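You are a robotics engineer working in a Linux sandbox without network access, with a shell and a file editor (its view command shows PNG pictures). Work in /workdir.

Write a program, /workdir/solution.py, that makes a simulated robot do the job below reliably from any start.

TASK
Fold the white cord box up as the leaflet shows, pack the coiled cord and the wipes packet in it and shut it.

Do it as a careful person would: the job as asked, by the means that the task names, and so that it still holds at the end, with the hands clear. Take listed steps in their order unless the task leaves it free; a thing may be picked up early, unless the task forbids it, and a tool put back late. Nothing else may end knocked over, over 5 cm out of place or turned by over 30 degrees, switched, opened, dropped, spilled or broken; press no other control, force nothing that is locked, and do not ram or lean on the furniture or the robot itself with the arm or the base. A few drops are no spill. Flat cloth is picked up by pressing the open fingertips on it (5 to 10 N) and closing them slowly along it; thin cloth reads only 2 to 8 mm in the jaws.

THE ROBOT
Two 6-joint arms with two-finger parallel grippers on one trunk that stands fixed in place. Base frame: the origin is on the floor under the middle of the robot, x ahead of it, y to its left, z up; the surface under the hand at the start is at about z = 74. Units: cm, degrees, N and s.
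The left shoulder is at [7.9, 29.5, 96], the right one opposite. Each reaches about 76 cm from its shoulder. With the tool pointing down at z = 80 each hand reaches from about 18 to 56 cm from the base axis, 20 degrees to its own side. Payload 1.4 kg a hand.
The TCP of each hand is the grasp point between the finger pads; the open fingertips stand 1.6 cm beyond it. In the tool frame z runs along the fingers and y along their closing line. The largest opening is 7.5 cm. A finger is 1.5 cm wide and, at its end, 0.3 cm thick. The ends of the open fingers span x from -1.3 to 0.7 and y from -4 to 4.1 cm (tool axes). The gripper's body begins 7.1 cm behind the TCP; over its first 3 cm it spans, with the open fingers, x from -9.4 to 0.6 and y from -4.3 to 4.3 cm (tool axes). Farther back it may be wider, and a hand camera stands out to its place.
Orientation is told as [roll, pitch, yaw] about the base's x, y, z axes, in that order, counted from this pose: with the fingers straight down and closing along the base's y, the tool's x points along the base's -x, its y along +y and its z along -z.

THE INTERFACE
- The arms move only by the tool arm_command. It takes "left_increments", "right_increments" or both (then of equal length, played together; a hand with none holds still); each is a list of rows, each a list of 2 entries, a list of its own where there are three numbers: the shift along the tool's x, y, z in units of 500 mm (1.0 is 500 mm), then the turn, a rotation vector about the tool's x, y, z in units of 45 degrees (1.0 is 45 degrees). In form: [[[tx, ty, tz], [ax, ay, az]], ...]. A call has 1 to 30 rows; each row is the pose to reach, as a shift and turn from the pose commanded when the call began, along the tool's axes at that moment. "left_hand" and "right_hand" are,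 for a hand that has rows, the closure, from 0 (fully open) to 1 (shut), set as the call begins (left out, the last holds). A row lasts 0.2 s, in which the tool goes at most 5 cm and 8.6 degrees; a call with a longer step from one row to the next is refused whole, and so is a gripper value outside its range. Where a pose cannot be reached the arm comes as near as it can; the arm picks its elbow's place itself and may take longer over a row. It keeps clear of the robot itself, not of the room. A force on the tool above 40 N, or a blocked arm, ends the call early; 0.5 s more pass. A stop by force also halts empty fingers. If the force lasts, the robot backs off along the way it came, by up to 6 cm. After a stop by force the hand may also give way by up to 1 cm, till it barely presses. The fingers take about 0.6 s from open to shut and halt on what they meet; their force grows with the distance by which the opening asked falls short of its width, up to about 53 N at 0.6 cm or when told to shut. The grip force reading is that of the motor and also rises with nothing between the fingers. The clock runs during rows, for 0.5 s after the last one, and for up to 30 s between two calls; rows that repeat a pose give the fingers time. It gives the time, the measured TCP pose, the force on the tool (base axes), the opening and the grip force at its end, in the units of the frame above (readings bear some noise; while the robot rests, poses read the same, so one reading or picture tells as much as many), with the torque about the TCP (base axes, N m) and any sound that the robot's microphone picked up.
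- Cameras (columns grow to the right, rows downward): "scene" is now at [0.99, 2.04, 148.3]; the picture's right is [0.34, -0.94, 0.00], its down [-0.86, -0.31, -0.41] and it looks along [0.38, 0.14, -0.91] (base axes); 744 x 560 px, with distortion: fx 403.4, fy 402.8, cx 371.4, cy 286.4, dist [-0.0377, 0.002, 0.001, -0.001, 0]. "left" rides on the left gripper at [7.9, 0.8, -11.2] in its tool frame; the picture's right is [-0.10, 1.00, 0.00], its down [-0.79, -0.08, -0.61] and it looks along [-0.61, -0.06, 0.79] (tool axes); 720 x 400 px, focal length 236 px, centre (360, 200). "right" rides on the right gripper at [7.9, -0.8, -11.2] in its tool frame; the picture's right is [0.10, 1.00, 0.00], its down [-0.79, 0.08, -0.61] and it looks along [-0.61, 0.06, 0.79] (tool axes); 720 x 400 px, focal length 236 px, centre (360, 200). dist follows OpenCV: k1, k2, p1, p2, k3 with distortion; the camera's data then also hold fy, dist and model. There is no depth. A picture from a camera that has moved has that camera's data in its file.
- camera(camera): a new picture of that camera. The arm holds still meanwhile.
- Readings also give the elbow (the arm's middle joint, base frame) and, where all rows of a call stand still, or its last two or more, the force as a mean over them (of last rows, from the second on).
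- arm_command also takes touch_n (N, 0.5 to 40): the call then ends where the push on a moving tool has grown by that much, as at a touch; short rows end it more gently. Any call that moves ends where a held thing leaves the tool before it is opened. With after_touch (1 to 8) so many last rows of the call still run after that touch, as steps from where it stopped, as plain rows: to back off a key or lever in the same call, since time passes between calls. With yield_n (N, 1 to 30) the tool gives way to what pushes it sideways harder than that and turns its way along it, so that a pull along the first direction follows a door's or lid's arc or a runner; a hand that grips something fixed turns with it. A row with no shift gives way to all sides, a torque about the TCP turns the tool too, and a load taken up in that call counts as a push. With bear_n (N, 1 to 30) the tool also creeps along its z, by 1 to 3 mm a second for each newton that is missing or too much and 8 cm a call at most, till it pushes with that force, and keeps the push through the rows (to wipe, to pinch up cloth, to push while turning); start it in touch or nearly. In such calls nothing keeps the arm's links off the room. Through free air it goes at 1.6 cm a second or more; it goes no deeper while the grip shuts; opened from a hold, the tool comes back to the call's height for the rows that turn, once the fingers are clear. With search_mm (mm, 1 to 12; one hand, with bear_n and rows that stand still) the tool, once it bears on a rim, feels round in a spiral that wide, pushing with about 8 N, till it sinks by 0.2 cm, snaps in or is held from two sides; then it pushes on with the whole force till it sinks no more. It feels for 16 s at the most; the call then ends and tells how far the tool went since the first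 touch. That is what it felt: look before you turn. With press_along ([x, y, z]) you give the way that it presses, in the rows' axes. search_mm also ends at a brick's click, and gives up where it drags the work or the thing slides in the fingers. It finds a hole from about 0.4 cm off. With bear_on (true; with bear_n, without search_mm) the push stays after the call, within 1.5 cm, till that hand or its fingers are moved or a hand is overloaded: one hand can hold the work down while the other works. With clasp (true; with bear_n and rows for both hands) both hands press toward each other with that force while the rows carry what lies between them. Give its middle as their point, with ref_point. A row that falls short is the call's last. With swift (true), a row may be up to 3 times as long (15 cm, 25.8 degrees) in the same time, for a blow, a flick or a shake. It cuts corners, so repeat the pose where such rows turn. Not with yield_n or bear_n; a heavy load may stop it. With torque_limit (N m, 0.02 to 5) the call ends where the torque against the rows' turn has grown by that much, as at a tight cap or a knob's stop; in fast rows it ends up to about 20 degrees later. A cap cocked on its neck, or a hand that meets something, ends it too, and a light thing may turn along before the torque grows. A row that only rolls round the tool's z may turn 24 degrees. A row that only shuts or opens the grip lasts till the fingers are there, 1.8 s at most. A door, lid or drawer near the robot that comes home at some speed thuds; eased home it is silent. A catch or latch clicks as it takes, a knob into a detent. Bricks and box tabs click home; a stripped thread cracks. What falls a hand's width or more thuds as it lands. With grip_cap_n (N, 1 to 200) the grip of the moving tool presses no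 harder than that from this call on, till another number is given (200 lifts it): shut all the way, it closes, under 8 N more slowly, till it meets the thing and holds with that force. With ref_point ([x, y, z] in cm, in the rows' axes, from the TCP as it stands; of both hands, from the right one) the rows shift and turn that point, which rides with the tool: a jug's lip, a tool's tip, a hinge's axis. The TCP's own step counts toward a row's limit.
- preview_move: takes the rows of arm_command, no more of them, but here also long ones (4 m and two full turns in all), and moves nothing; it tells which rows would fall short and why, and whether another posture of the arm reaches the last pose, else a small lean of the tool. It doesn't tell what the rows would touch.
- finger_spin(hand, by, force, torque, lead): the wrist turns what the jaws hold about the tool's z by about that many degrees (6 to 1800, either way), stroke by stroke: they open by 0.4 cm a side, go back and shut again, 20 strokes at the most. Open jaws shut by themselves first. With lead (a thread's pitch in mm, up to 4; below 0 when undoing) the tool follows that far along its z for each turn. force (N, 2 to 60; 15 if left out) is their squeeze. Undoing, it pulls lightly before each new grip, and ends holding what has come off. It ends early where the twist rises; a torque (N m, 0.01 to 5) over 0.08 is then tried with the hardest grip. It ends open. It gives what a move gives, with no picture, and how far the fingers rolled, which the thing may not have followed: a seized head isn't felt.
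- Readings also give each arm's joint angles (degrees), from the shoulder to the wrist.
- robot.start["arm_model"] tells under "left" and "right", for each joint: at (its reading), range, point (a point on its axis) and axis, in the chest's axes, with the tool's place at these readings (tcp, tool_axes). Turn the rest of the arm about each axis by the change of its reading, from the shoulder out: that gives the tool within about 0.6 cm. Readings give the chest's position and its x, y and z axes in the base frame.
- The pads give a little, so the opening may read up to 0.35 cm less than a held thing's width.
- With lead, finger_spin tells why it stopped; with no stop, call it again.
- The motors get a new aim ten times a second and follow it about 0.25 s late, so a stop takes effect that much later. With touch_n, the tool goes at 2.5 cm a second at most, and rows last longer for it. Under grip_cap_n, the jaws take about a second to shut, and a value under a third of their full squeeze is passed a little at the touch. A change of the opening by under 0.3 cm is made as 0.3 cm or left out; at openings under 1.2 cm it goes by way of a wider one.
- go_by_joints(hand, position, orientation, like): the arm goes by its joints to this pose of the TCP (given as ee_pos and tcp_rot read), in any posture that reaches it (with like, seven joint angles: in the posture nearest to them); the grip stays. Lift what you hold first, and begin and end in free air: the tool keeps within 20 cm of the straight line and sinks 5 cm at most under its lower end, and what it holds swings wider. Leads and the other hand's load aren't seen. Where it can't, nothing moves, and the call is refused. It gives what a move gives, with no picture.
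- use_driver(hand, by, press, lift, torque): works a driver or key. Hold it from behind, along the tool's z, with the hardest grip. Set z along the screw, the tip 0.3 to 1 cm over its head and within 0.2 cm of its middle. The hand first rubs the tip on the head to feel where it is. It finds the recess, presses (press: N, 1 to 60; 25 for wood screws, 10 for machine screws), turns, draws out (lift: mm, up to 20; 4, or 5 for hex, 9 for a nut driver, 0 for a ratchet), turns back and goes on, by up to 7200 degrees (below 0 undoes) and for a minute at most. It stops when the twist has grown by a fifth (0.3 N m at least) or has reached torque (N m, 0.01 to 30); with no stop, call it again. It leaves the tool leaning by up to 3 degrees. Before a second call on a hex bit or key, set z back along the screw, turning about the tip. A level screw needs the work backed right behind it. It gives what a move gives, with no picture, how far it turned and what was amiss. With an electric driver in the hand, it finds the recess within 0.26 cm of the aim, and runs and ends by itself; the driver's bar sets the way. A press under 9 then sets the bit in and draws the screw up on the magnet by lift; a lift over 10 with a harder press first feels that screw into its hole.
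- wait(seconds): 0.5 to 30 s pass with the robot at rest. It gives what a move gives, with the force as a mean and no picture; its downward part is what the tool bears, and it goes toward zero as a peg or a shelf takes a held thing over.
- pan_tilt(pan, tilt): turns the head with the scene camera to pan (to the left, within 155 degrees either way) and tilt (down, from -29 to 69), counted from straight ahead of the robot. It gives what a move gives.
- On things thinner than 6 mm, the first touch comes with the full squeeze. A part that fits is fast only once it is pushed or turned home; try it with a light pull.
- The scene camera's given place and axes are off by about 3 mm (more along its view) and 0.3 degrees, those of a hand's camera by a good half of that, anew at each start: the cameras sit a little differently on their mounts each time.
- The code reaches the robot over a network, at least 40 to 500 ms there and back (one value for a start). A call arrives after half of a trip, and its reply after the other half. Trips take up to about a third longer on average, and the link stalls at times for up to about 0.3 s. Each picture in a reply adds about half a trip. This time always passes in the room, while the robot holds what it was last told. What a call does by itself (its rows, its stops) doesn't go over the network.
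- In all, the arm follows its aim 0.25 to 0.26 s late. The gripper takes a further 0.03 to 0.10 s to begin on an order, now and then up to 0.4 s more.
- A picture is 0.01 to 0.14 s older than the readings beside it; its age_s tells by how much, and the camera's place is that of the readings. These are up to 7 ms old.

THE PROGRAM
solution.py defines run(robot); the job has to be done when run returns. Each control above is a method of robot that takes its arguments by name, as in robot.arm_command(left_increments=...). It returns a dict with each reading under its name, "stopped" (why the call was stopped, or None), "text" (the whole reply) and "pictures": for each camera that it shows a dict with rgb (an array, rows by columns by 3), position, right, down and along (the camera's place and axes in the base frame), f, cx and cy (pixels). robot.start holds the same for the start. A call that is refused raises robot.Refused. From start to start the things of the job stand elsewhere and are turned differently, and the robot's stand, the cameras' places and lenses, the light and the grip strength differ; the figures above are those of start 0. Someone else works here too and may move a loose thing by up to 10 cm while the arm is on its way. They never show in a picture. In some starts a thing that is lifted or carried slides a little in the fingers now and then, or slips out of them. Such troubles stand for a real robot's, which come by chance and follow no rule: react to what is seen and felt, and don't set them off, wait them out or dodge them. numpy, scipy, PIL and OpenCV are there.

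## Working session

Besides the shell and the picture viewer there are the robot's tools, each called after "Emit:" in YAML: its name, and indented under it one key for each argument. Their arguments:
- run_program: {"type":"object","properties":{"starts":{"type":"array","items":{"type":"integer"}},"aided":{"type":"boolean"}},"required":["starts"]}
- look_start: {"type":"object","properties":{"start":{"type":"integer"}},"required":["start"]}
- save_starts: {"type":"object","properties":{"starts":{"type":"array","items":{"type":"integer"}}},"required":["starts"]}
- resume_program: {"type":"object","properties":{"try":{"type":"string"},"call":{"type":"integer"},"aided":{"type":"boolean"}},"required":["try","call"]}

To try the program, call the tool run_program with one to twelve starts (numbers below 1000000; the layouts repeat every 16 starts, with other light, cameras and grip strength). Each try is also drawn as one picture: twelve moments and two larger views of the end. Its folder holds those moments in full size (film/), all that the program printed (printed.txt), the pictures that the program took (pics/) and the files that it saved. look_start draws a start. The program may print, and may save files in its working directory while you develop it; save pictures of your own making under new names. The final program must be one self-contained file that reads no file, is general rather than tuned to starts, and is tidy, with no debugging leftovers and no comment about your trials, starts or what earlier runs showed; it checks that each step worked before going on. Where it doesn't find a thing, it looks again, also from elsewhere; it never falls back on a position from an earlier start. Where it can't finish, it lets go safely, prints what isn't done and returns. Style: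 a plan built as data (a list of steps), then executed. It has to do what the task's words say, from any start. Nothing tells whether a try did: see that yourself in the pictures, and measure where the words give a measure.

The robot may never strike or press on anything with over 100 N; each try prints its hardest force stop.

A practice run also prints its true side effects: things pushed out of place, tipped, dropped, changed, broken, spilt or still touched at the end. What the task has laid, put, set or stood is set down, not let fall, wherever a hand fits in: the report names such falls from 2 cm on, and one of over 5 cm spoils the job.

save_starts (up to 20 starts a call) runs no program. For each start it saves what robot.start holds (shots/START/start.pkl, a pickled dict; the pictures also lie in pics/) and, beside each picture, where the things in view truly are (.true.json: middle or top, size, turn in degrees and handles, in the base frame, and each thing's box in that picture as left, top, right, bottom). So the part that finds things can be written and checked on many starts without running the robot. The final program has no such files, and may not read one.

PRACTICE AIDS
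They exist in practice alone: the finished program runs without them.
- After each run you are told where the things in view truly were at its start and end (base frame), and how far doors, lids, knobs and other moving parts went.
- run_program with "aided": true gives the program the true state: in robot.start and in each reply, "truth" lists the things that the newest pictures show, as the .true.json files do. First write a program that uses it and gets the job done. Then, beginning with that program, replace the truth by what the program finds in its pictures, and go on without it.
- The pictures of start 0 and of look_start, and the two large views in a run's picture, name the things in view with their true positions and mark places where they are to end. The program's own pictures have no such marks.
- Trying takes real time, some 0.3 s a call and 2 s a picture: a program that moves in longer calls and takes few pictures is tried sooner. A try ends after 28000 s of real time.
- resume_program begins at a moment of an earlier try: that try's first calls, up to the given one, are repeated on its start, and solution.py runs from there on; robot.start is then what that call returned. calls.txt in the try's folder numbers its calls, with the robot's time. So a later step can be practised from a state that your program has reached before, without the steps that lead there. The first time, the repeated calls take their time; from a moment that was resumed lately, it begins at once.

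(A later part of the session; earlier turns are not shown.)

Emit:
run_program:
  starts: [54,55,61,68,69,70,71,72,73,74,75,76]
  aided: true

```text
start 54: the program ran to its end; ended at 1314 s after 842 calls; force stops 0; side effects: none; picture: runs/091_start54/film.png
truly, at the start (base frame, cm): white cord box middle [44.5, -0.5, 74.1], turned -84.0 degrees; coiled cord middle [49.1, 23.3, 74.8], turned -87.0 degrees; white cord box inside top [44.7, -0.5, 74.3], turned -84.0 degrees; wipes packet middle [49.2, -22.5, 74.8], turned 90.0 degrees; white cord box left front ear middle [34.6, 9.2, 74.1], turned to -0.0 degrees (shut 90.0, open 0.0); white cord box right front ear middle [36.9, -12.2, 74.1], turned to -0.0 degrees (shut 90.0, open 0.0); white cord box inner wall middle [30.6, -2.1, 74.1], turned to -0.0 degrees (shut 90.0, open 0.0); white cord box wall top middle [33.3, -1.8, 74.1], turned to -0.0 degrees (shut 90.0, open 0.0); white cord box left side middle [43.4, 10.2, 74.1], turned to 0.0 degrees (shut 90.0, open 0.0); white cord box front wall middle [35.9, -1.5, 74.1], turned to -0.0 degrees (shut 90.0, open 0.0); white cord box right side middle [45.7, -11.3, 74.1], turned to 0.0 degrees (shut 90.0, open 0.0); white cord box left back ear middle [51.9, 11.1, 74.1], turned to 0.0 degrees (shut 90.0, open 0.0); white cord box right back ear middle [54.2, -10.3, 74.1], turned to 0.0 degrees (shut 90.0, open 0.0); white cord box back wall middle [53.1, 0.4, 74.1], turned to -0.0 degrees (shut 90.0, open 0.0); white cord box left lid wing middle [60.4, 10.9, 74.1], turned to 0.0 degrees (shut 90.0, open 0.0); white cord box lid middle [61.1, 1.3, 74.1], turned to -0.0 degrees (shut 90.0, open 0.0)
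truly, at the end (base frame, cm): coiled cord middle [41.7, 4.6, 75.1], turned 158.0 degrees; white cord box inside top [38.6, 5.1, 74.3], turned -6.0 degrees; orange patch cord middle [44.3, -46.0, 74.2]; white cord box back wall middle [39.2, 11.3, 76.5], turned to 87.4 degrees (shut 90.0, open 0.0); blue patch cord middle [43.9, -55.4, 74.2]; white cord box left lid wing middle [30.7, 6.3, 76.9], turned to 88.6 degrees (shut 90.0, open 0.0); white cord box lid middle [38.6, 5.6, 78.7], turned to 94.3 degrees (shut 90.0, open 0.0); white cord box left side middle [30.2, 5.9, 76.5], turned to 89.5 degrees (shut 90.0, open 0.0); orange plug middle [57.9, -43.6, 74.5], turned -90.0 degrees; orange plug middle [57.9, -48.4, 74.5], turned -90.0 degrees; white cord box wall top middle [37.9, -1.0, 78.9], turned to 82.9 degrees (shut 90.0, open 0.0); blue plug middle [57.5, -53.0, 74.5], turned -90.0 degrees; white cord box right side middle [46.9, 4.0, 76.5], turned to 89.5 degrees (shut 90.0, open 0.0); white cord box front wall middle [37.9, -1.3, 76.5], turned to 89.4 degrees (shut 90.0, open 0.0); white cord box lid flap middle [38.0, -0.1, 76.6], turned to 85.4 degrees (shut 90.0, open 0.0); blue plug middle [57.5, -57.8, 74.5], turned -90.0 degrees
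truly, parts that move: white cord box left front ear turns from 90 (shut) to 0 (open) degrees: -0 at the start, -7.1 to 163.2 on the way, 89.6 at the end; white cord box right front ear turns from 90 (shut) to 0 (open) degrees: -0 at the start, -7.8 to 157 on the way, 89.6 at the end; white cord box inner wall turns from 90 (shut) to 0 (open) degrees: -0 at the start, -0 to 106.1 on the way, 98.2 at the end; white cord box wall top turns from 90 (shut) to 0 (open) degrees: -0 at the start, -0 to 97.3 on the way, 82.9 at the end; white cord box left side turns from 90 (shut) to 0 (open) degrees: 0 at the start, -0.2 to 137.9 on the way, 89.5 at the end; white cord box front wall turns from 90 (shut) to 0 (open) degrees: -0 at the start, -0.3 to 93.3 on the way, 89.4 at the end; white cord box right side turns from 90 (shut) to 0 (open) degrees: 0 at the start, 0 to 138.3 on the way, 89.5 at the end; white cord box left back ear turns from 90 (shut) to 0 (open) degrees: 0 at the start, -7.1 to 161.1 on the way, 89.4 at the end
The box is folded, packed and shut.
calls 842 Ls90 Rs90 F89 T83 B87 D94 Lw89 P85 C(41.7 4.6 75.1 y158 t0) W(33.5 4.5 75.1 y82 t0) [(498, 'click, click')]

start 55: the program ran to its end; ended at 1236 s after 831 calls; force stops 0; side effects: none; picture: runs/091_start55/film.png
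truly, at the start (base frame, cm): white cord box middle [37.6, 4.3, 74.1], turned -90.0 degrees; coiled cord middle [31.8, 30.9, 74.8], turned -27.0 degrees; white cord box inside top [37.8, 4.3, 74.3], turned -90.0 degrees; wipes packet middle [41.3, -20.2, 74.8], turned -118.0 degrees; blue patch cord middle [33.9, -45.4, 74.2]; white cord box left side middle [37.6, 15.0, 74.1], turned to -0.0 degrees (shut 90.0, open 0.0); white cord box left front ear middle [28.7, 15.0, 74.1], turned to -0.0 degrees (shut 90.0, open 0.0); white cord box left back ear middle [46.1, 15.0, 74.1], turned to 0.0 degrees (shut 90.0, open 0.0); blue plug middle [47.5, -47.8, 74.5], turned -90.0 degrees; teal plug middle [47.9, -52.4, 74.5], turned -90.0 degrees; orange patch cord middle [34.3, -36.0, 74.2]; blue plug middle [47.5, -43.0, 74.5], turned -90.0 degrees; white cord box front wall middle [29.0, 4.2, 74.1], turned to -0.0 degrees (shut 90.0, open 0.0); white cord box wall top middle [26.3, 4.2, 74.1], turned to -0.0 degrees (shut 90.0, open 0.0); orange plug middle [47.9, -38.4, 74.5], turned -90.0 degrees; white cord box back wall middle [46.2, 4.3, 74.1], turned to -0.0 degrees (shut 90.0, open 0.0)
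truly, at the end (base frame, cm): coiled cord middle [36.6, 3.2, 75.1], turned 161.0 degrees; white cord box inside top [33.9, 3.2, 74.3], turned -1.0 degrees; orange patch cord middle [34.3, -36.0, 74.2]; blue patch cord middle [33.9, -45.4, 74.2]; orange plug middle [47.9, -38.4, 74.5], turned -90.0 degrees; orange plug middle [47.9, -33.6, 74.5], turned -90.0 degrees; blue plug middle [47.5, -43.0, 74.5], turned -90.0 degrees; blue plug middle [47.5, -47.8, 74.5], turned -90.0 degrees; white cord box back wall middle [34.0, 9.4, 76.5], turned to 87.4 degrees (shut 90.0, open 0.0); teal plug middle [47.9, -52.4, 74.5], turned -90.0 degrees; white cord box lid middle [33.9, 3.7, 78.7], turned to 93.7 degrees (shut 90.0, open 0.0); white cord box left lid wing middle [25.9, 3.6, 77.0], turned to 88.8 degrees (shut 90.0, open 0.0); white cord box left side middle [25.5, 3.1, 76.5], turned to 89.4 degrees (shut 90.0, open 0.0); light source middle [61.8, -46.0, 78.6], turned -90.0 degrees; white cord box wall top middle [33.8, -2.9, 78.9], turned to 82.7 degrees (shut 90.0, open 0.0); white cord box front wall middle [33.8, -3.3, 76.5], turned to 89.4 degrees (shut 90.0, open 0.0)
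truly, parts that move: white cord box left side turns from 90 (shut) to 0 (open) degrees: -0 at the start, -0.2 to 137.8 on the way, 89.4 at the end; white cord box left front ear turns from 90 (shut) to 0 (open) degrees: -0 at the start, -6.8 to 163.7 on the way, 89.6 at the end; white cord box left back ear turns from 90 (shut) to 0 (open) degrees: 0 at the start, -6.8 to 163 on the way, 89.3 at the end; white cord box front wall turns from 90 (shut) to 0 (open) degrees: -0 at the start, -0 to 93.6 on the way, 89.4 at the end; white cord box wall top turns from 90 (shut) to 0 (open) degrees: -0 at the start, -0 to 97.7 on the way, 82.7 at the end; white cord box back wall turns from 90 (shut) to 0 (open) degrees: -0 at the start, -12.4 to 90.6 on the way, 87.4 at the end; white cord box right front ear turns from 90 (shut) to 0 (open) degrees: -0 at the start, -10 to 159.1 on the way, 89.6 at the end; white cord box right side turns from 90 (shut) to 0 (open) degrees: -0 at the start, -0 to 139.3 on the way, 89.4 at the end
The box is folded, packed and shut.
calls 831 Ls89 T83 B87 D94 Lw89 C(36.6 3.2 75.1 y161 t0) W(28.7 2.4 75.1 y-91 t0) [(477, 'click, click')]

start 61: the program ran to its end; ended at 1140 s after 824 calls; force stops 0; side effects: none; picture: runs/091_start61/film.png
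truly, at the start (base frame, cm): white cord box middle [33.7, -0.2, 74.1], turned -86.0 degrees; coiled cord middle [42.0, 29.0, 74.8], turned -109.0 degrees; white cord box inside top [33.8, -0.2, 74.3], turned -86.0 degrees; wipes packet middle [37.1, -25.8, 74.8], turned 27.0 degrees; white cord box right side middle [34.4, -10.9, 74.1], turned to -0.0 degrees (shut 90.0, open 0.0); white cord box left side middle [32.9, 10.6, 74.1], turned to -0.0 degrees (shut 90.0, open 0.0); white cord box right front ear middle [25.5, -11.5, 74.1], turned to -0.0 degrees (shut 90.0, open 0.0); white cord box left front ear middle [24.1, 10.0, 74.1], turned to -0.0 degrees (shut 90.0, open 0.0); white cord box left back ear middle [41.5, 11.1, 74.1], turned to 0.0 degrees (shut 90.0, open 0.0); white cord box right back ear middle [42.9, -10.3, 74.1], turned to 0.0 degrees (shut 90.0, open 0.0); white cord box front wall middle [25.0, -0.8, 74.1], turned to -0.0 degrees (shut 90.0, open 0.0); white cord box wall top middle [22.4, -0.9, 74.1], turned to -0.0 degrees (shut 90.0, open 0.0); white cord box inner wall middle [19.7, -1.1, 74.1], turned to 0.0 degrees (shut 90.0, open 0.0); white cord box back wall middle [42.3, 0.4, 74.1], turned to -0.0 degrees (shut 90.0, open 0.0); white cord box left lid wing middle [50.0, 10.6, 74.1], turned to 0.0 degrees (shut 90.0, open 0.0); white cord box right lid wing middle [51.3, -8.7, 74.1], turned to 0.0 degrees (shut 90.0, open 0.0)
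truly, at the end (base frame, cm): coiled cord middle [36.9, 3.8, 75.1], turned 156.0 degrees; white cord box inside top [34.1, 4.0, 74.3], turned 0.0 degrees; orange patch cord middle [29.3, -41.0, 74.2]; orange plug middle [42.9, -38.6, 74.5], turned -90.0 degrees; orange plug middle [42.9, -43.4, 74.5], turned -90.0 degrees; blue patch cord middle [28.9, -50.4, 74.2]; blue plug middle [42.5, -48.0, 74.5], turned -90.0 degrees; blue plug middle [42.5, -52.8, 74.5], turned -90.0 degrees; white cord box back wall middle [34.1, 10.2, 76.5], turned to 87.4 degrees (shut 90.0, open 0.0); teal plug middle [42.9, -57.4, 74.5], turned -90.0 degrees; light source middle [56.8, -51.0, 78.6], turned -90.0 degrees; white cord box lid middle [34.1, 4.5, 78.7], turned to 94.5 degrees (shut 90.0, open 0.0); white cord box left lid wing middle [26.1, 4.4, 76.9], turned to 88.1 degrees (shut 90.0, open 0.0); white cord box wall top middle [34.0, -2.1, 78.9], turned to 85.2 degrees (shut 90.0, open 0.0); white cord box left side middle [25.6, 3.9, 76.5], turned to 89.5 degrees (shut 90.0, open 0.0); white cord box front wall middle [34.0, -2.5, 76.5], turned to 89.4 degrees (shut 90.0, open 0.0)
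truly, parts that move: white cord box right side turns from 90 (shut) to 0 (open) degrees: -0 at the start, -0 to 138.9 on the way, 89.5 at the end; white cord box left side turns from 90 (shut) to 0 (open) degrees: -0 at the start, -0.2 to 139.9 on the way, 89.5 at the end; white cord box right front ear turns from 90 (shut) to 0 (open) degrees: -0 at the start, -9.2 to 154.7 on the way, 89.6 at the end; white cord box left front ear turns from 90 (shut) to 0 (open) degrees: -0 at the start, -11.2 to 164.1 on the way, 89.6 at the end; white cord box left back ear turns from 90 (shut) to 0 (open) degrees: 0 at the start, -11.1 to 162.8 on the way, 89.4 at the end; white cord box right back ear turns from 90 (shut) to 0 (open) degrees: 0 at the start, -9.2 to 155.6 on the way, 89.4 at the end; white cord box front wall turns from 90 (shut) to 0 (open) degrees: -0 at the start, -0 to 92.6 on the way, 89.4 at the end; white cord box wall top turns from 90 (shut) to 0 (open) degrees: -0 at the start, -0 to 100.2 on the way, 85.2 at the end
The box is folded, packed and shut.
calls 824 Ls90 T85 B87 D94 Lw88 C(36.9 3.8 75.1 y156 t0) W(29.2 3.5 75.1 y90 t0) [(475, 'click, click')]

start 68: the program ran to its end; ended at 1274 s after 809 calls; force stops 0; side effects: none; picture: runs/091_start68/film.png
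truly, at the start (base frame, cm): white cord box middle [37.6, 4.7, 74.1], turned -91.0 degrees; coiled cord middle [48.0, 26.0, 74.8], turned 103.0 degrees; white cord box inside top [37.8, 4.7, 74.3], turned -91.0 degrees; wipes packet middle [33.4, -21.0, 74.8], turned 142.0 degrees; blue patch cord middle [33.9, -50.4, 74.2]; white cord box left side middle [37.7, 15.5, 74.1], turned to -0.0 degrees (shut 90.0, open 0.0); orange patch cord middle [34.3, -41.0, 74.2]; white cord box left front ear middle [28.9, 15.5, 74.1], turned to -0.0 degrees (shut 90.0, open 0.0); blue plug middle [47.5, -48.0, 74.5], turned -90.0 degrees; blue plug middle [47.5, -52.8, 74.5], turned -90.0 degrees; orange plug middle [47.9, -43.4, 74.5], turned -90.0 degrees; white cord box left back ear middle [46.3, 15.4, 74.1], turned to 0.0 degrees (shut 90.0, open 0.0); teal plug middle [47.9, -57.4, 74.5], turned -90.0 degrees; orange plug middle [47.9, -38.6, 74.5], turned -90.0 degrees; white cord box front wall middle [29.0, 4.8, 74.1], turned to -0.0 degrees (shut 90.0, open 0.0); white cord box wall top middle [26.3, 4.8, 74.1], turned to -0.0 degrees (shut 90.0, open 0.0)
truly, at the end (base frame, cm): coiled cord middle [36.5, 3.5, 75.1], turned -17.0 degrees; white cord box inside top [33.9, 3.7, 74.3], turned 0.0 degrees; wipes packet middle [28.8, 3.2, 75.1], turned -91.0 degrees; orange patch cord middle [34.3, -41.0, 74.2]; blue patch cord middle [33.9, -50.4, 74.2]; orange plug middle [47.9, -38.6, 74.5], turned -90.0 degrees; orange plug middle [47.9, -43.4, 74.5], turned -90.0 degrees; blue plug middle [47.5, -48.0, 74.5], turned -90.0 degrees; white cord box back wall middle [33.9, 9.9, 76.5], turned to 87.5 degrees (shut 90.0, open 0.0); blue plug middle [47.5, -52.8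, 74.5], turned -90.0 degrees; white cord box lid middle [33.9, 4.3, 78.6], turned to 95.0 degrees (shut 90.0, open 0.0); teal plug middle [47.9, -57.4, 74.5], turned -90.0 degrees; white cord box left lid wing middle [25.9, 4.1, 76.9], turned to 88.7 degrees (shut 90.0, open 0.0); white cord box left side middle [25.5, 3.6, 76.5], turned to 89.7 degrees (shut 90.0, open 0.0); white cord box wall top middle [33.9, -2.4, 78.9], turned to 83.2 degrees (shut 90.0, open 0.0); white cord box right lid wing middle [41.9, 4.0, 76.9], turned to 88.6 degrees (shut 90.0, open 0.0)
truly, parts that move: white cord box left side turns from 90 (shut) to 0 (open) degrees: -0 at the start, -0.2 to 138.8 on the way, 89.7 at the end; white cord box left front ear turns from 90 (shut) to 0 (open) degrees: -0 at the start, -9 to 163.5 on the way, 89.6 at the end; white cord box left back ear turns from 90 (shut) to 0 (open) degrees: 0 at the start, -8.9 to 164.1 on the way, 89.3 at the end; white cord box front wall turns from 90 (shut) to 0 (open) degrees: -0 at the start, -0 to 93.1 on the way, 89.4 at the end; white cord box wall top turns from 90 (shut) to 0 (open) degrees: -0 at the start, -0 to 97.6 on the way, 83.2 at the end; white cord box right front ear turns from 90 (shut) to 0 (open) degrees: -0 at the start, -10.2 to 153.3 on the way, 89.6 at the end; white cord box right side turns from 90 (shut) to 0 (open) degrees: -0 at the start, -0 to 139.4 on the way, 89.7 at the end; white cord box back wall turns from 90 (shut) to 0 (open) degrees: -0 at the start, -9.8 to 90.6 on the way, 87.5 at the end
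The box is folded, packed and shut.
calls 809 Ls90 Rs90 T83 B88 D95 Lw89 Rw89 C(36.5 3.5 75.1 y-17 t0) W(28.8 3.2 75.1 y-91 t0) [(474, 'click, click')]

start 69: the program ran to its end; ended at 1264 s after 839 calls; force stops 0; side effects: none; picture: runs/091_start69/film.png
truly, at the start (base frame, cm): white cord box middle [32.8, 7.2, 74.1], turned -84.0 degrees; coiled cord middle [30.1, 31.1, 74.8], turned 142.0 degrees; white cord box inside top [33.0, 7.2, 74.3], turned -84.0 degrees; wipes packet middle [37.2, -19.1, 74.8], turned -38.0 degrees; white cord box right front ear middle [25.2, -4.5, 74.1], turned to -0.0 degrees (shut 90.0, open 0.0); white cord box right side middle [34.0, -3.5, 74.1], turned to -0.0 degrees (shut 90.0, open 0.0); white cord box front wall middle [24.3, 6.3, 74.1], turned to -0.0 degrees (shut 90.0, open 0.0); white cord box wall top middle [21.6, 6.0, 74.1], turned to -0.0 degrees (shut 90.0, open 0.0); white cord box inner wall middle [19.0, 5.7, 74.1], turned to 0.0 degrees (shut 90.0, open 0.0); white cord box right back ear middle [42.5, -2.6, 74.1], turned to 0.0 degrees (shut 90.0, open 0.0); white cord box left side middle [31.7, 17.9, 74.1], turned to -0.0 degrees (shut 90.0, open 0.0); white cord box left back ear middle [40.2, 18.8, 74.1], turned to 0.0 degrees (shut 90.0, open 0.0); white cord box back wall middle [41.4, 8.1, 74.1], turned to -0.0 degrees (shut 90.0, open 0.0); white cord box left front ear middle [22.9, 16.9, 74.1], turned to -0.0 degrees (shut 90.0, open 0.0); white cord box left lid wing middle [48.7, 18.6, 74.1], turned to 0.0 degrees (shut 90.0, open 0.0); white cord box right lid wing middle [50.8, -0.6, 74.1], turned to 0.0 degrees (shut 90.0, open 0.0)
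truly, at the end (base frame, cm): coiled cord middle [36.6, 3.9, 75.1], turned -11.0 degrees; white cord box inside top [33.7, 3.7, 74.3], turned 0.0 degrees; blue patch cord middle [28.9, -40.4, 74.2]; orange patch cord middle [29.3, -31.0, 74.2]; blue plug middle [42.5, -38.0, 74.5], turned -90.0 degrees; orange plug middle [42.9, -33.4, 74.5], turned -90.0 degrees; blue plug middle [42.5, -42.8, 74.5], turned -90.0 degrees; orange plug middle [42.9, -28.6, 74.5], turned -90.0 degrees; teal plug middle [42.9, -47.4, 74.5], turned -90.0 degrees; light source middle [56.8, -41.0, 78.6], turned -90.0 degrees; white cord box back wall middle [33.7, 9.9, 76.5], turned to 87.4 degrees (shut 90.0, open 0.0); white cord box lid middle [33.7, 4.2, 78.7], turned to 93.7 degrees (shut 90.0, open 0.0); green plug middle [42.5, -61.6, 74.5], turned -90.0 degrees; white cord box left lid wing middle [25.7, 4.0, 77.0], turned to 88.8 degrees (shut 90.0, open 0.0); white cord box left side middle [25.3, 3.6, 76.5], turned to 89.4 degrees (shut 90.0, open 0.0); white cord box wall top middle [33.7, -2.4, 78.9], turned to 82.9 degrees (shut 90.0, open 0.0)
truly, parts that move: white cord box right front ear turns from 90 (shut) to 0 (open) degrees: -0 at the start, -7.9 to 155.6 on the way, 89.6 at the end; white cord box right side turns from 90 (shut) to 0 (open) degrees: -0 at the start, -0 to 138.3 on the way, 89.4 at the end; white cord box front wall turns from 90 (shut) to 0 (open) degrees: -0 at the start, -0 to 94.6 on the way, 89.4 at the end; white cord box wall top turns from 90 (shut) to 0 (open) degrees: -0 at the start, -0 to 97.7 on the way, 82.9 at the end; white cord box inner wall turns from 90 (shut) to 0 (open) degrees: 0 at the start, 0 to 108.3 on the way, 96.1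 at the end; white cord box right back ear turns from 90 (shut) to 0 (open) degrees: 0 at the start, -7.9 to 161.2 on the way, 89.3 at the end; white cord box left side turns from 90 (shut) to 0 (open) degrees: -0 at the start, -0.2 to 137.6 on the way, 89.4 at the end; white cord box left back ear turns from 90 (shut) to 0 (open) degrees: 0 at the start, -6.5 to 162 on the way, 89.3 at the end
The box is folded, packed and shut.
calls 839 Ls89 B87 D94 Lw89 C(36.6 3.9 75.1 y-11 t0) W(28.8 2.9 75.1 y87 t0) [(485, 'click, click')]

start 70: the program ran to its end; ended at 1162 s after 858 calls; force stops 0; side effects: none; picture: runs/091_start70/film.png
truly, at the start (base frame, cm): white cord box middle [44.5, -0.5, 74.1], turned -84.0 degrees; coiled cord middle [49.1, 23.3, 74.8], turned -87.0 degrees; white cord box inside top [44.7, -0.5, 74.3], turned -84.0 degrees; wipes packet middle [49.2, -22.5, 74.8], turned 90.0 degrees; white cord box right front ear middle [36.9, -12.2, 74.1], turned to -0.0 degrees (shut 90.0, open 0.0); white cord box inner wall middle [30.6, -2.1, 74.1], turned to -0.0 degrees (shut 90.0, open 0.0); white cord box wall top middle [33.3, -1.8, 74.1], turned to -0.0 degrees (shut 90.0, open 0.0); white cord box front wall middle [35.9, -1.5, 74.1], turned to -0.0 degrees (shut 90.0, open 0.0); white cord box left front ear middle [34.6, 9.2, 74.1], turned to -0.0 degrees (shut 90.0, open 0.0); white cord box right side middle [45.7, -11.3, 74.1], turned to 0.0 degrees (shut 90.0, open 0.0); white cord box left side middle [43.4, 10.2, 74.1], turned to 0.0 degrees (shut 90.0, open 0.0); white cord box right back ear middle [54.2, -10.3, 74.1], turned to 0.0 degrees (shut 90.0, open 0.0); white cord box left back ear middle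 [51.9, 11.1, 74.1], turned to 0.0 degrees (shut 90.0, open 0.0); white cord box back wall middle [53.1, 0.4, 74.1], turned to -0.0 degrees (shut 90.0, open 0.0); white cord box left lid wing middle [60.4, 10.9, 74.1], turned to 0.0 degrees (shut 90.0, open 0.0); white cord box right lid wing middle [62.5, -8.3, 74.1], turned to 0.0 degrees (shut 90.0, open 0.0)
truly, at the end (base frame, cm): white cord box middle [38.1, 4.6, 74.1], turned -5.0 degrees; coiled cord middle [40.7, 4.3, 75.1], turned 160.0 degrees; white cord box inside top [38.1, 4.8, 74.3], turned -5.0 degrees; wipes packet middle [33.1, 4.4, 75.1], turned 84.0 degrees; orange patch cord middle [44.3, -46.0, 74.2]; white cord box left back ear middle [32.9, 11.1, 76.5], turned to 89.7 degrees (shut 90.0, open 0.0); white cord box back wall middle [38.7, 11.0, 76.5], turned to 87.5 degrees (shut 90.0, open 0.0); blue patch cord middle [43.9, -55.4, 74.2]; white cord box right back ear middle [44.4, 10.0, 76.5], turned to 89.6 degrees (shut 90.0, open 0.0); white cord box left lid wing middle [30.2, 5.9, 76.9], turned to 88.8 degrees (shut 90.0, open 0.0); white cord box lid middle [38.2, 5.3, 78.6], turned to 94.8 degrees (shut 90.0, open 0.0); white cord box left side middle [29.7, 5.4, 76.5], turned to 89.6 degrees (shut 90.0, open 0.0); orange plug middle [57.9, -43.6, 74.5], turned -90.0 degrees; orange plug middle [57.9, -48.4, 74.5], turned -90.0 degrees; white cord box wall top middle [37.5, -1.3, 78.9], turned to 82.9 degrees (shut 90.0, open 0.0); blue plug middle [57.5, -53.0, 74.5], turned -90.0 degrees
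truly, parts that move: white cord box right front ear turns from 90 (shut) to 0 (open) degrees: -0 at the start, -7.2 to 157.7 on the way, 89.6 at the end; white cord box inner wall turns from 90 (shut) to 0 (open) degrees: -0 at the start, -0 to 108.2 on the way, 96.2 at the end; white cord box wall top turns from 90 (shut) to 0 (open) degrees: -0 at the start, -0 to 98.2 on the way, 82.9 at the end; white cord box front wall turns from 90 (shut) to 0 (open) degrees: -0 at the start, -0.2 to 93.7 on the way, 89.4 at the end; white cord box left front ear turns from 90 (shut) to 0 (open) degrees: -0 at the start, -7.7 to 163.6 on the way, 89.6 at the end; white cord box right side turns from 90 (shut) to 0 (open) degrees: 0 at the start, 0 to 138 on the way, 89.6 at the end; white cord box left side turns from 90 (shut) to 0 (open) degrees: 0 at the start, -0.2 to 138.2 on the way, 89.6 at the end; white cord box right back ear turns from 90 (shut) to 0 (open) degrees: 0 at the start, -7.2 to 162 on the way, 89.6 at the end
Could not gauge the left hand in steep poses: the hand does not hold the wipes.
  at call 95  | 44.5 -0.5 74.2 y6.2 t0
Could not pack the wipes: a move was cut short: stopped in row 1 (right hand): the held thing left the tool; the commanded pose is now the measured one.
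  at call 735 Ls89 Lb90 Rb90 B46 Lw90 Rw87 P53 | 38.1 4.5 74.1 y84.8 t0
The box is folded, packed and shut.
calls 858 Ls90 Lb90 Rb90 T83 B88 D95 Lw89 | 38.1 4.6 74.1 y84.7 t0 C(40.7 4.3 75.1 y160 t0) W(33.1 4.4 75.1 y84 t0) [(501, 'click, click')]

start 71: the program ran to its end; ended at 1095 s after 835 calls; force stops 0; side effects: none; picture: runs/091_start71/film.png
truly, at the start (base frame, cm): white cord box middle [37.6, 4.3, 74.1], turned -90.0 degrees; coiled cord middle [31.8, 30.9, 74.8], turned -27.0 degrees; white cord box inside top [37.8, 4.3, 74.3], turned -90.0 degrees; wipes packet middle [41.3, -20.2, 74.8], turned -118.0 degrees; white cord box left side middle [37.6, 15.0, 74.1], turned to -0.0 degrees (shut 90.0, open 0.0); white cord box left front ear middle [28.7, 15.0, 74.1], turned to -0.0 degrees (shut 90.0, open 0.0); blue patch cord middle [33.9, -45.4, 74.2]; white cord box left back ear middle [46.1, 15.0, 74.1], turned to 0.0 degrees (shut 90.0, open 0.0); orange patch cord middle [34.3, -36.0, 74.2]; white cord box front wall middle [29.0, 4.2, 74.1], turned to -0.0 degrees (shut 90.0, open 0.0); white cord box wall top middle [26.3, 4.2, 74.1], turned to -0.0 degrees (shut 90.0, open 0.0); white cord box back wall middle [46.2, 4.3, 74.1], turned to -0.0 degrees (shut 90.0, open 0.0); white cord box inner wall middle [23.6, 4.2, 74.1], turned to 0.0 degrees (shut 90.0, open 0.0); white cord box left lid wing middle [54.6, 14.0, 74.1], turned to 0.0 degrees (shut 90.0, open 0.0); blue plug middle [47.5, -43.0, 74.5], turned -90.0 degrees; blue plug middle [47.5, -47.8, 74.5], turned -90.0 degrees
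truly, at the end (base frame, cm): coiled cord middle [37.1, 4.1, 75.1], turned 160.0 degrees; white cord box inside top [34.4, 3.8, 74.3], turned 0.0 degrees; orange patch cord middle [34.3, -36.0, 74.2]; blue patch cord middle [33.9, -45.4, 74.2]; orange plug middle [47.9, -33.6, 74.5], turned -90.0 degrees; orange plug middle [47.9, -38.4, 74.5], turned -90.0 degrees; blue plug middle [47.5, -43.0, 74.5], turned -90.0 degrees; blue plug middle [47.5, -47.8, 74.5], turned -90.0 degrees; white cord box back wall middle [34.4, 10.0, 76.5], turned to 87.4 degrees (shut 90.0, open 0.0); teal plug middle [47.9, -52.4, 74.5], turned -90.0 degrees; white cord box lid middle [34.4, 4.3, 78.7], turned to 94.2 degrees (shut 90.0, open 0.0); white cord box left lid wing middle [26.4, 4.1, 76.9], turned to 88.8 degrees (shut 90.0, open 0.0); white cord box left side middle [26.0, 3.7, 76.5], turned to 89.5 degrees (shut 90.0, open 0.0); light source middle [61.8, -46.0, 78.6], turned -90.0 degrees; white cord box wall top middle [34.4, -2.3, 78.9], turned to 83.0 degrees (shut 90.0, open 0.0); white cord box front wall middle [34.4, -2.6, 76.5], turned to 89.4 degrees (shut 90.0, open 0.0)
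truly, parts that move: white cord box left side turns from 90 (shut) to 0 (open) degrees: -0 at the start, -0.2 to 137.1 on the way, 89.5 at the end; white cord box left front ear turns from 90 (shut) to 0 (open) degrees: -0 at the start, -5.3 to 161.9 on the way, 89.6 at the end; white cord box left back ear turns from 90 (shut) to 0 (open) degrees: 0 at the start, -5.3 to 164 on the way, 89.6 at the end; white cord box front wall turns from 90 (shut) to 0 (open) degrees: -0 at the start, -0 to 93.1 on the way, 89.4 at the end; white cord box wall top turns from 90 (shut) to 0 (open) degrees: -0 at the start, -0 to 98.4 on the way, 83 at the end; white cord box back wall turns from 90 (shut) to 0 (open) degrees: -0 at the start, -10 to 90.5 on the way, 87.4 at the end; white cord box inner wall turns from 90 (shut) to 0 (open) degrees: 0 at the start, 0 to 110.1 on the way, 96.1 at the end; white cord box left lid wing turns from 90 (shut) to 0 (open) degrees: 0 at the start, 0 to 150.4 on the way, 88.8 at the end
The box is folded, packed and shut.
calls 835 Ls90 Lb90 B87 D94 Lw89 C(37.1 4.1 75.1 y160 t0) W(29.4 3.2 75.1 y-89 t0) [(487, 'click, click')]

start 72: the program ran to its end; ended at 1160 s after 853 calls; force stops 0; side effects: none; picture: runs/091_start72/film.png
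truly, at the start (base frame, cm): white cord box middle [31.4, 11.6, 74.1], turned -97.0 degrees; coiled cord middle [28.1, 36.0, 74.8], turned 48.0 degrees; white cord box inside top [31.5, 11.6, 74.3], turned -97.0 degrees; wipes packet middle [30.9, -12.9, 74.8], turned -6.0 degrees; white cord box right side middle [30.0, 0.9, 74.1], turned to -0.0 degrees (shut 90.0, open 0.0); white cord box right front ear middle [21.3, 2.0, 74.1], turned to -0.0 degrees (shut 90.0, open 0.0); white cord box right back ear middle [38.5, -0.1, 74.1], turned to 0.0 degrees (shut 90.0, open 0.0); white cord box front wall middle [22.8, 12.7, 74.1], turned to -0.0 degrees (shut 90.0, open 0.0); white cord box left front ear middle [23.9, 23.4, 74.1], turned to -0.0 degrees (shut 90.0, open 0.0); white cord box left side middle [32.7, 22.3, 74.1], turned to -0.0 degrees (shut 90.0, open 0.0); white cord box wall top middle [20.1, 13.0, 74.1], turned to -0.0 degrees (shut 90.0, open 0.0); white cord box back wall middle [39.9, 10.6, 74.1], turned to -0.0 degrees (shut 90.0, open 0.0); white cord box inner wall middle [17.5, 13.4, 74.1], turned to 0.0 degrees (shut 90.0, open 0.0); white cord box right lid wing middle [47.0, -0.1, 74.1], turned to 0.0 degrees (shut 90.0, open 0.0); white cord box left back ear middle [41.2, 21.2, 74.1], turned to 0.0 degrees (shut 90.0, open 0.0); white cord box lid middle [48.0, 9.5, 74.1], turned to -0.0 degrees (shut 90.0, open 0.0)
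truly, at the end (base frame, cm): coiled cord middle [36.9, 3.5, 75.1], turned -21.0 degrees; white cord box inside top [34.3, 3.5, 74.3], turned 0.0 degrees; orange patch cord middle [29.3, -31.0, 74.2]; blue patch cord middle [28.9, -40.4, 74.2]; blue plug middle [42.5, -38.0, 74.5], turned -90.0 degrees; orange plug middle [42.9, -33.4, 74.5], turned -90.0 degrees; blue plug middle [42.5, -42.8, 74.5], turned -90.0 degrees; orange plug middle [42.9, -28.6, 74.5], turned -90.0 degrees; teal plug middle [42.9, -47.4, 74.5], turned -90.0 degrees; light source middle [56.8, -41.0, 78.6], turned -90.0 degrees; white cord box back wall middle [34.3, 9.7, 76.5], turned to 87.4 degrees (shut 90.0, open 0.0); white cord box lid middle [34.3, 4.1, 78.6], turned to 94.6 degrees (shut 90.0, open 0.0); green plug middle [42.5, -61.6, 74.5], turned -90.0 degrees; white cord box left lid wing middle [26.3, 3.8, 76.9], turned to 88.9 degrees (shut 90.0, open 0.0); white cord box wall top middle [34.3, -2.6, 78.9], turned to 82.6 degrees (shut 90.0, open 0.0); white cord box left side middle [25.9, 3.3, 76.5], turned to 89.6 degrees (shut 90.0, open 0.0)
truly, parts that move: white cord box right side turns from 90 (shut) to 0 (open) degrees: -0 at the start, -0 to 139.3 on the way, 89.6 at the end; white cord box right front ear turns from 90 (shut) to 0 (open) degrees: -0 at the start, -10.1 to 155.4 on the way, 89.6 at the end; white cord box right back ear turns from 90 (shut) to 0 (open) degrees: 0 at the start, -10.1 to 164.5 on the way, 89.3 at the end; white cord box front wall turns from 90 (shut) to 0 (open) degrees: -0 at the start, -0 to 93 on the way, 89.4 at the end; white cord box left front ear turns from 90 (shut) to 0 (open) degrees: -0 at the start, -8.3 to 161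 on the way, 89.6 at the end; white cord box left side turns from 90 (shut) to 0 (open) degrees: -0 at the start, -0.2 to 138.5 on the way, 89.6 at the end; white cord box wall top turns from 90 (shut) to 0 (open) degrees: -0 at the start, -0 to 97.6 on the way, 82.6 at the end; white cord box back wall turns from 90 (shut) to 0 (open) degrees: -0 at the start, -9.2 to 90.6 on the way, 87.4 at the end
Could not pack the cord: the hand does not hold the cord.
  at call 690 B40 Lw90 Rw89 P53 | 34.3 3.3 74.1 y90.0 t0
The box is folded, packed and shut.
calls 853 T83 B87 D95 Lw89 C(36.9 3.5 75.1 y-21 t0) W(29.5 2.8 75.1 y89 t0) [(493, 'click, click')]

start 73: the program ran to its end; ended at 1256 s after 848 calls; force stops 0; side effects: none; picture: runs/091_start73/film.png
truly, at the start (base frame, cm): white cord box middle [29.4, 15.6, 74.1], turned -108.0 degrees; coiled cord middle [49.0, 33.3, 74.8], turned -151.0 degrees; white cord box inside top [29.6, 15.5, 74.3], turned -108.0 degrees; wipes packet middle [22.5, -16.3, 74.8], turned -30.0 degrees; white cord box left front ear middle [24.4, 28.6, 74.1], turned to -0.0 degrees (shut 90.0, open 0.0); white cord box right side middle [26.0, 5.4, 74.1], turned to 0.0 degrees (shut 90.0, open 0.0); white cord box left side middle [32.8, 25.8, 74.1], turned to -0.0 degrees (shut 90.0, open 0.0); white cord box right back ear middle [34.1, 2.7, 74.1], turned to 0.0 degrees (shut 90.0, open 0.0); white cord box right front ear middle [17.6, 8.2, 74.1], turned to -0.0 degrees (shut 90.0, open 0.0); white cord box left back ear middle [40.9, 23.1, 74.1], turned to 0.0 degrees (shut 90.0, open 0.0); white cord box right lid wing middle [42.5, 1.0, 74.1], turned to 0.0 degrees (shut 90.0, open 0.0); white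 cord box front wall middle [21.2, 18.3, 74.1], turned to -0.0 degrees (shut 90.0, open 0.0); white cord box wall top middle [18.7, 19.1, 74.1], turned to -0.0 degrees (shut 90.0, open 0.0); white cord box inner wall middle [16.1, 20.0, 74.1], turned to -0.0 degrees (shut 90.0, open 0.0); white cord box back wall middle [37.6, 12.8, 74.1], turned to -0.0 degrees (shut 90.0, open 0.0); white cord box lid middle [45.3, 10.3, 74.1], turned to -0.0 degrees (shut 90.0, open 0.0)
truly, at the end (base frame, cm): coiled cord middle [35.9, 3.9, 75.1], turned 161.0 degrees; white cord box inside top [33.2, 4.2, 74.3], turned 0.0 degrees; wipes packet middle [28.0, 4.0, 75.1], turned 91.0 degrees; orange patch cord middle [29.3, -31.0, 74.2]; blue patch cord middle [28.9, -40.4, 74.2]; blue plug middle [42.5, -38.0, 74.5], turned -90.0 degrees; orange plug middle [42.9, -33.4, 74.5], turned -90.0 degrees; blue plug middle [42.5, -42.8, 74.5], turned -90.0 degrees; orange plug middle [42.9, -28.6, 74.5], turned -90.0 degrees; teal plug middle [42.9, -47.4, 74.5], turned -90.0 degrees; white cord box back wall middle [33.2, 10.4, 76.5], turned to 87.5 degrees (shut 90.0, open 0.0); light source middle [56.8, -41.0, 78.6], turned -90.0 degrees; white cord box lid middle [33.2, 4.8, 78.6], turned to 95.0 degrees (shut 90.0, open 0.0); white cord box left lid wing middle [25.3, 4.5, 76.9], turned to 88.8 degrees (shut 90.0, open 0.0); green plug middle [42.5, -61.6, 74.5], turned -90.0 degrees; white cord box left side middle [24.8, 4.0, 76.5], turned to 89.6 degrees (shut 90.0, open 0.0)
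truly, parts that move: white cord box left front ear turns from 90 (shut) to 0 (open) degrees: -0 at the start, -7.7 to 164 on the way, 89.6 at the end; white cord box right side turns from 90 (shut) to 0 (open) degrees: 0 at the start, 0 to 139.4 on the way, 89.6 at the end; white cord box left side turns from 90 (shut) to 0 (open) degrees: -0 at the start, -0.2 to 138.2 on the way, 89.6 at the end; white cord box right back ear turns from 90 (shut) to 0 (open) degrees: 0 at the start, -10.2 to 162.4 on the way, 89.4 at the end; white cord box right front ear turns from 90 (shut) to 0 (open) degrees: -0 at the start, -10.2 to 156.5 on the way, 89.6 at the end; white cord box left back ear turns from 90 (shut) to 0 (open) degrees: 0 at the start, -7.7 to 161.8 on the way, 89.3 at the end; white cord box right lid wing turns from 90 (shut) to 0 (open) degrees: 0 at the start, 0 to 149.2 on the way, 88.4 at the end; white cord box front wall turns from 90 (shut) to 0 (open) degrees: -0 at the start, -0 to 95.5 on the way, 89.4 at the end
The box is folded, packed and shut.
calls 848 Ls90 B88 D95 Lw89 C(35.9 3.9 75.1 y161 t0) W(28.0 4.0 75.1 y91 t0) [(489, 'click, click')]

start 74: the program ran to its end; ended at 1191 s after 873 calls; force stops 0; side effects: none; picture: runs/091_start74/film.png
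truly, at the start (base frame, cm): white cord box middle [36.4, -3.4, 74.1], turned -107.0 degrees; coiled cord middle [42.6, 20.0, 74.8], turned -80.0 degrees; white cord box inside top [36.6, -3.4, 74.3], turned -107.0 degrees; wipes packet middle [38.6, -26.6, 74.8], turned -45.0 degrees; white cord box right side middle [33.3, -13.7, 74.1], turned to -0.0 degrees (shut 90.0, open 0.0); white cord box right back ear middle [41.6, -16.1, 74.1], turned to 0.0 degrees (shut 90.0, open 0.0); white cord box left front ear middle [31.0, 9.4, 74.1], turned to -0.0 degrees (shut 90.0, open 0.0); white cord box right front ear middle [24.9, -11.2, 74.1], turned to -0.0 degrees (shut 90.0, open 0.0); white cord box left side middle [39.5, 6.9, 74.1], turned to -0.0 degrees (shut 90.0, open 0.0); white cord box front wall middle [28.1, -0.9, 74.1], turned to -0.0 degrees (shut 90.0, open 0.0); white cord box wall top middle [25.6, -0.2, 74.1], turned to -0.0 degrees (shut 90.0, open 0.0); white cord box right lid wing middle [50.0, -17.5, 74.1], turned to 0.0 degrees (shut 90.0, open 0.0); white cord box inner wall middle [23.0, 0.6, 74.1], turned to 0.0 degrees (shut 90.0, open 0.0); white cord box back wall middle [44.7, -5.8, 74.1], turned to -0.0 degrees (shut 90.0, open 0.0); white cord box left back ear middle [47.7, 4.5, 74.1], turned to 0.0 degrees (shut 90.0, open 0.0); white cord box lid middle [52.4, -8.1, 74.1], turned to -0.0 degrees (shut 90.0, open 0.0)
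truly, at the end (base frame, cm): coiled cord middle [37.2, 4.4, 75.1], turned 158.0 degrees; white cord box inside top [34.3, 4.4, 74.3], turned 0.0 degrees; orange patch cord middle [29.3, -46.0, 74.2]; orange plug middle [42.9, -43.6, 74.5], turned -90.0 degrees; orange plug middle [42.9, -48.4, 74.5], turned -90.0 degrees; blue patch cord middle [28.9, -55.4, 74.2]; blue plug middle [42.5, -53.0, 74.5], turned -90.0 degrees; white cord box back wall middle [34.3, 10.6, 76.5], turned to 87.4 degrees (shut 90.0, open 0.0); blue plug middle [42.5, -57.8, 74.5], turned -90.0 degrees; white cord box lid middle [34.3, 4.9, 78.7], turned to 94.4 degrees (shut 90.0, open 0.0); white cord box left lid wing middle [26.3, 4.7, 76.9], turned to 88.8 degrees (shut 90.0, open 0.0); white cord box left side middle [25.9, 4.2, 76.5], turned to 89.6 degrees (shut 90.0, open 0.0); teal plug middle [42.9, -62.4, 74.5], turned -90.0 degrees; light source middle [56.8, -56.0, 78.6], turned -90.0 degrees; white cord box wall top middle [34.3, -1.8, 78.9], turned to 83.6 degrees (shut 90.0, open 0.0); white cord box right lid wing middle [42.3, 4.6, 76.9], turned to 88.7 degrees (shut 90.0, open 0.0)
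truly, parts that move: white cord box right side turns from 90 (shut) to 0 (open) degrees: -0 at the start, -0 to 139.7 on the way, 89.6 at the end; white cord box right back ear turns from 90 (shut) to 0 (open) degrees: 0 at the start, -10.7 to 162 on the way, 89.3 at the end; white cord box left front ear turns from 90 (shut) to 0 (open) degrees: -0 at the start, -8.1 to 163.2 on the way, 89.6 at the end; white cord box right front ear turns from 90 (shut) to 0 (open) degrees: -0 at the start, -10.7 to 155 on the way, 89.6 at the end; white cord box left side turns from 90 (shut) to 0 (open) degrees: -0 at the start, -0.2 to 138.4 on the way, 89.6 at the end; white cord box front wall turns from 90 (shut) to 0 (open) degrees: -0 at the start, -0.1 to 93.1 on the way, 89.4 at the end; white cord box wall top turns from 90 (shut) to 0 (open) degrees: -0 at the start, -0 to 97.6 on the way, 83.6 at the end; white cord box right lid wing turns from 90 (shut) to 0 (open) degrees: 0 at the start, 0 to 150.1 on the way, 88.7 at the end
The box is folded, packed and shut.
calls 873 Ls90 T84 B87 D94 Lw89 C(37.2 4.4 75.1 y158 t0) W(29.3 3.5 75.1 y89 t0) [(505, 'click, click')]

start 75: the program ran to its end; ended at 1237 s after 854 calls; force stops 0; side effects: none; picture: runs/091_start75/film.png
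truly, at the start (base frame, cm): white cord box middle [29.5, -6.8, 74.1], turned -79.0 degrees; coiled cord middle [46.8, 16.6, 74.8], turned 171.0 degrees; white cord box inside top [29.6, -6.8, 74.3], turned -79.0 degrees; wipes packet middle [26.5, -30.4, 74.8], turned 140.0 degrees; white cord box right side middle [31.6, -17.3, 74.1], turned to -0.0 degrees (shut 90.0, open 0.0); white cord box right front ear middle [22.9, -19.1, 74.1], turned to -0.0 degrees (shut 90.0, open 0.0); white cord box right back ear middle [40.0, -15.6, 74.1], turned to 0.0 degrees (shut 90.0, open 0.0); white cord box front wall middle [21.0, -8.5, 74.1], turned to -0.0 degrees (shut 90.0, open 0.0); white cord box wall top middle [18.4, -9.0, 74.1], turned to -0.0 degrees (shut 90.0, open 0.0); orange patch cord middle [29.3, -46.0, 74.2]; white cord box back wall middle [37.9, -5.1, 74.1], turned to -0.0 degrees (shut 90.0, open 0.0); white cord box right lid wing middle [48.1, -12.9, 74.1], turned to 0.0 degrees (shut 90.0, open 0.0); orange plug middle [42.9, -43.6, 74.5], turned -90.0 degrees; orange plug middle [42.9, -48.4, 74.5], turned -90.0 degrees; white cord box lid middle [45.9, -3.5, 74.1], turned to -0.0 degrees (shut 90.0, open 0.0); white cord box left side middle [27.3, 3.8, 74.1], turned to 0.0 degrees (shut 90.0, open 0.0)
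truly, at the end (base frame, cm): coiled cord middle [36.8, 3.1, 75.1], turned -18.0 degrees; white cord box inside top [34.0, 3.4, 74.3], turned 0.0 degrees; wipes packet middle [29.1, 2.6, 75.1], turned -91.0 degrees; orange patch cord middle [29.3, -46.0, 74.2]; orange plug middle [42.9, -43.6, 74.5], turned -90.0 degrees; orange plug middle [42.9, -48.4, 74.5], turned -90.0 degrees; blue patch cord middle [28.9, -55.4, 74.2]; blue plug middle [42.5, -53.0, 74.5], turned -90.0 degrees; white cord box back wall middle [34.0, 9.6, 76.5], turned to 87.4 degrees (shut 90.0, open 0.0); blue plug middle [42.5, -57.8, 74.5], turned -90.0 degrees; white cord box lid middle [34.0, 3.9, 78.7], turned to 94.0 degrees (shut 90.0, open 0.0); white cord box left lid wing middle [26.0, 3.8, 77.0], turned to 88.9 degrees (shut 90.0, open 0.0); teal plug middle [42.9, -62.4, 74.5], turned -90.0 degrees; white cord box left side middle [25.5, 3.3, 76.5], turned to 89.4 degrees (shut 90.0, open 0.0); light source middle [56.8, -56.0, 78.6], turned -90.0 degrees; white cord box wall top middle [33.9, -2.7, 78.9], turned to 82.8 degrees (shut 90.0, open 0.0)
truly, parts that move: white cord box right side turns from 90 (shut) to 0 (open) degrees: -0 at the start, -0 to 137.8 on the way, 89.4 at the end; white cord box right front ear turns from 90 (shut) to 0 (open) degrees: -0 at the start, -6.8 to 160.5 on the way, 89.6 at the end; white cord box right back ear turns from 90 (shut) to 0 (open) degrees: 0 at the start, -6.8 to 163.3 on the way, 89.3 at the end; white cord box front wall turns from 90 (shut) to 0 (open) degrees: -0 at the start, -0 to 96 on the way, 89.4 at the end; white cord box wall top turns from 90 (shut) to 0 (open) degrees: -0 at the start, -0 to 97.8 on the way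, 82.8 at the end; white cord box back wall turns from 90 (shut) to 0 (open) degrees: -0 at the start, -8.9 to 90.5 on the way, 87.4 at the end; white cord box right lid wing turns from 90 (shut) to 0 (open) degrees: 0 at the start, -0.2 to 149.9 on the way, 88.5 at the end; white cord box lid turns from 90 (shut) to 0 (open) degrees: -0 at the start, -5.9 to 94 on the way, 94 at the end
Could not pack the cord: a move was cut short: stopped in row 4 (left hand): the held thing left the tool; the commanded pose is now the measured one.
  at call 698 Lb90 B44 Lw90 Rw88 P53 | 33.9 3.1 74.1 y89.1 t0
The box is folded, packed and shut.
calls 854 Ls89 T83 B87 D94 Lw89 C(36.8 3.1 75.1 y-18 t0) W(29.1 2.6 75.1 y-91 t0) [(502, 'click, click')]

start 76: the program ran to its end; ended at 1342 s after 813 calls; force stops 0; side effects: none; picture: runs/091_start76/film.png
truly, at the start (base frame, cm): white cord box middle [33.0, 5.1, 74.1], turned -98.0 degrees; coiled cord middle [42.6, 23.3, 74.8], turned 98.0 degrees; white cord box inside top [33.1, 5.1, 74.3], turned -98.0 degrees; wipes packet middle [34.7, -21.9, 74.8], turned 41.0 degrees; white cord box left side middle [34.5, 15.8, 74.1], turned to 0.0 degrees (shut 90.0, open 0.0); white cord box left back ear middle [43.0, 14.6, 74.1], turned to 0.0 degrees (shut 90.0, open 0.0); white cord box left front ear middle [25.7, 17.0, 74.1], turned to -0.0 degrees (shut 90.0, open 0.0); white cord box left lid wing middle [51.2, 12.3, 74.1], turned to 0.0 degrees (shut 90.0, open 0.0); white cord box right front ear middle [22.7, -4.3, 74.1], turned to -0.0 degrees (shut 90.0, open 0.0); white cord box right side middle [31.5, -5.6, 74.1], turned to 0.0 degrees (shut 90.0, open 0.0); white cord box back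 wall middle [41.5, 3.9, 74.1], turned to -0.0 degrees (shut 90.0, open 0.0); white cord box front wall middle [24.4, 6.3, 74.1], turned to -0.0 degrees (shut 90.0, open 0.0); white cord box wall top middle [21.8, 6.7, 74.1], turned to -0.0 degrees (shut 90.0, open 0.0); white cord box inner wall middle [19.2, 7.0, 74.1], turned to -0.0 degrees (shut 90.0, open 0.0); white cord box right back ear middle [40.0, -6.7, 74.1], turned to 0.0 degrees (shut 90.0, open 0.0); white cord box lid middle [49.5, 2.8, 74.1], turned to -0.0 degrees (shut 90.0, open 0.0)
truly, at the end (base frame, cm): coiled cord middle [36.9, 3.9, 75.1], turned -19.0 degrees; white cord box inside top [33.9, 4.1, 74.3], turned 0.0 degrees; wipes packet middle [29.1, 3.5, 75.1], turned 90.0 degrees; orange patch cord middle [34.3, -36.0, 74.2]; blue patch cord middle [33.9, -45.4, 74.2]; orange plug middle [47.9, -33.6, 74.5], turned -90.0 degrees; orange plug middle [47.9, -38.4, 74.5], turned -90.0 degrees; blue plug middle [47.5, -43.0, 74.5], turned -90.0 degrees; blue plug middle [47.5, -47.8, 74.5], turned -90.0 degrees; white cord box back wall middle [33.9, 10.3, 76.5], turned to 87.5 degrees (shut 90.0, open 0.0); teal plug middle [47.9, -52.4, 74.5], turned -90.0 degrees; white cord box lid middle [33.9, 4.6, 78.6], turned to 94.7 degrees (shut 90.0, open 0.0); white cord box left lid wing middle [25.9, 4.4, 76.9], turned to 89.2 degrees (shut 90.0, open 0.0); light source middle [61.8, -46.0, 78.6], turned -90.0 degrees; white cord box left side middle [25.5, 3.9, 76.5], turned to 89.6 degrees (shut 90.0, open 0.0); white cord box wall top middle [33.9, -2.1, 78.9], turned to 82.3 degrees (shut 90.0, open 0.0)
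truly, parts that move: white cord box left side turns from 90 (shut) to 0 (open) degrees: 0 at the start, -0.2 to 137.2 on the way, 89.6 at the end; white cord box left back ear turns from 90 (shut) to 0 (open) degrees: 0 at the start, -5.6 to 164.9 on the way, 89.3 at the end; white cord box left front ear turns from 90 (shut) to 0 (open) degrees: -0 at the start, -5.7 to 162 on the way, 89.6 at the end; white cord box left lid wing turns from 90 (shut) to 0 (open) degrees: 0 at the start, 0 to 153.1 on the way, 89.2 at the end; white cord box right front ear turns from 90 (shut) to 0 (open) degrees: -0 at the start, -11.7 to 154.5 on the way, 89.6 at the end; white cord box right side turns from 90 (shut) to 0 (open) degrees: 0 at the start, 0 to 140.1 on the way, 89.6 at the end; white cord box back wall turns from 90 (shut) to 0 (open) degrees: -0 at the start, -9.9 to 90.6 on the way, 87.5 at the end; white cord box front wall turns from 90 (shut) to 0 (open) degrees: -0 at the start, -0 to 93.4 on the way, 89.4 at the end
The box is folded, packed and shut.
calls 813 Ls90 T82 B88 D95 Lw89 C(36.9 3.9 75.1 y-19 t0) W(29.1 3.5 75.1 y90 t0) [(477, 'click, click')]
```

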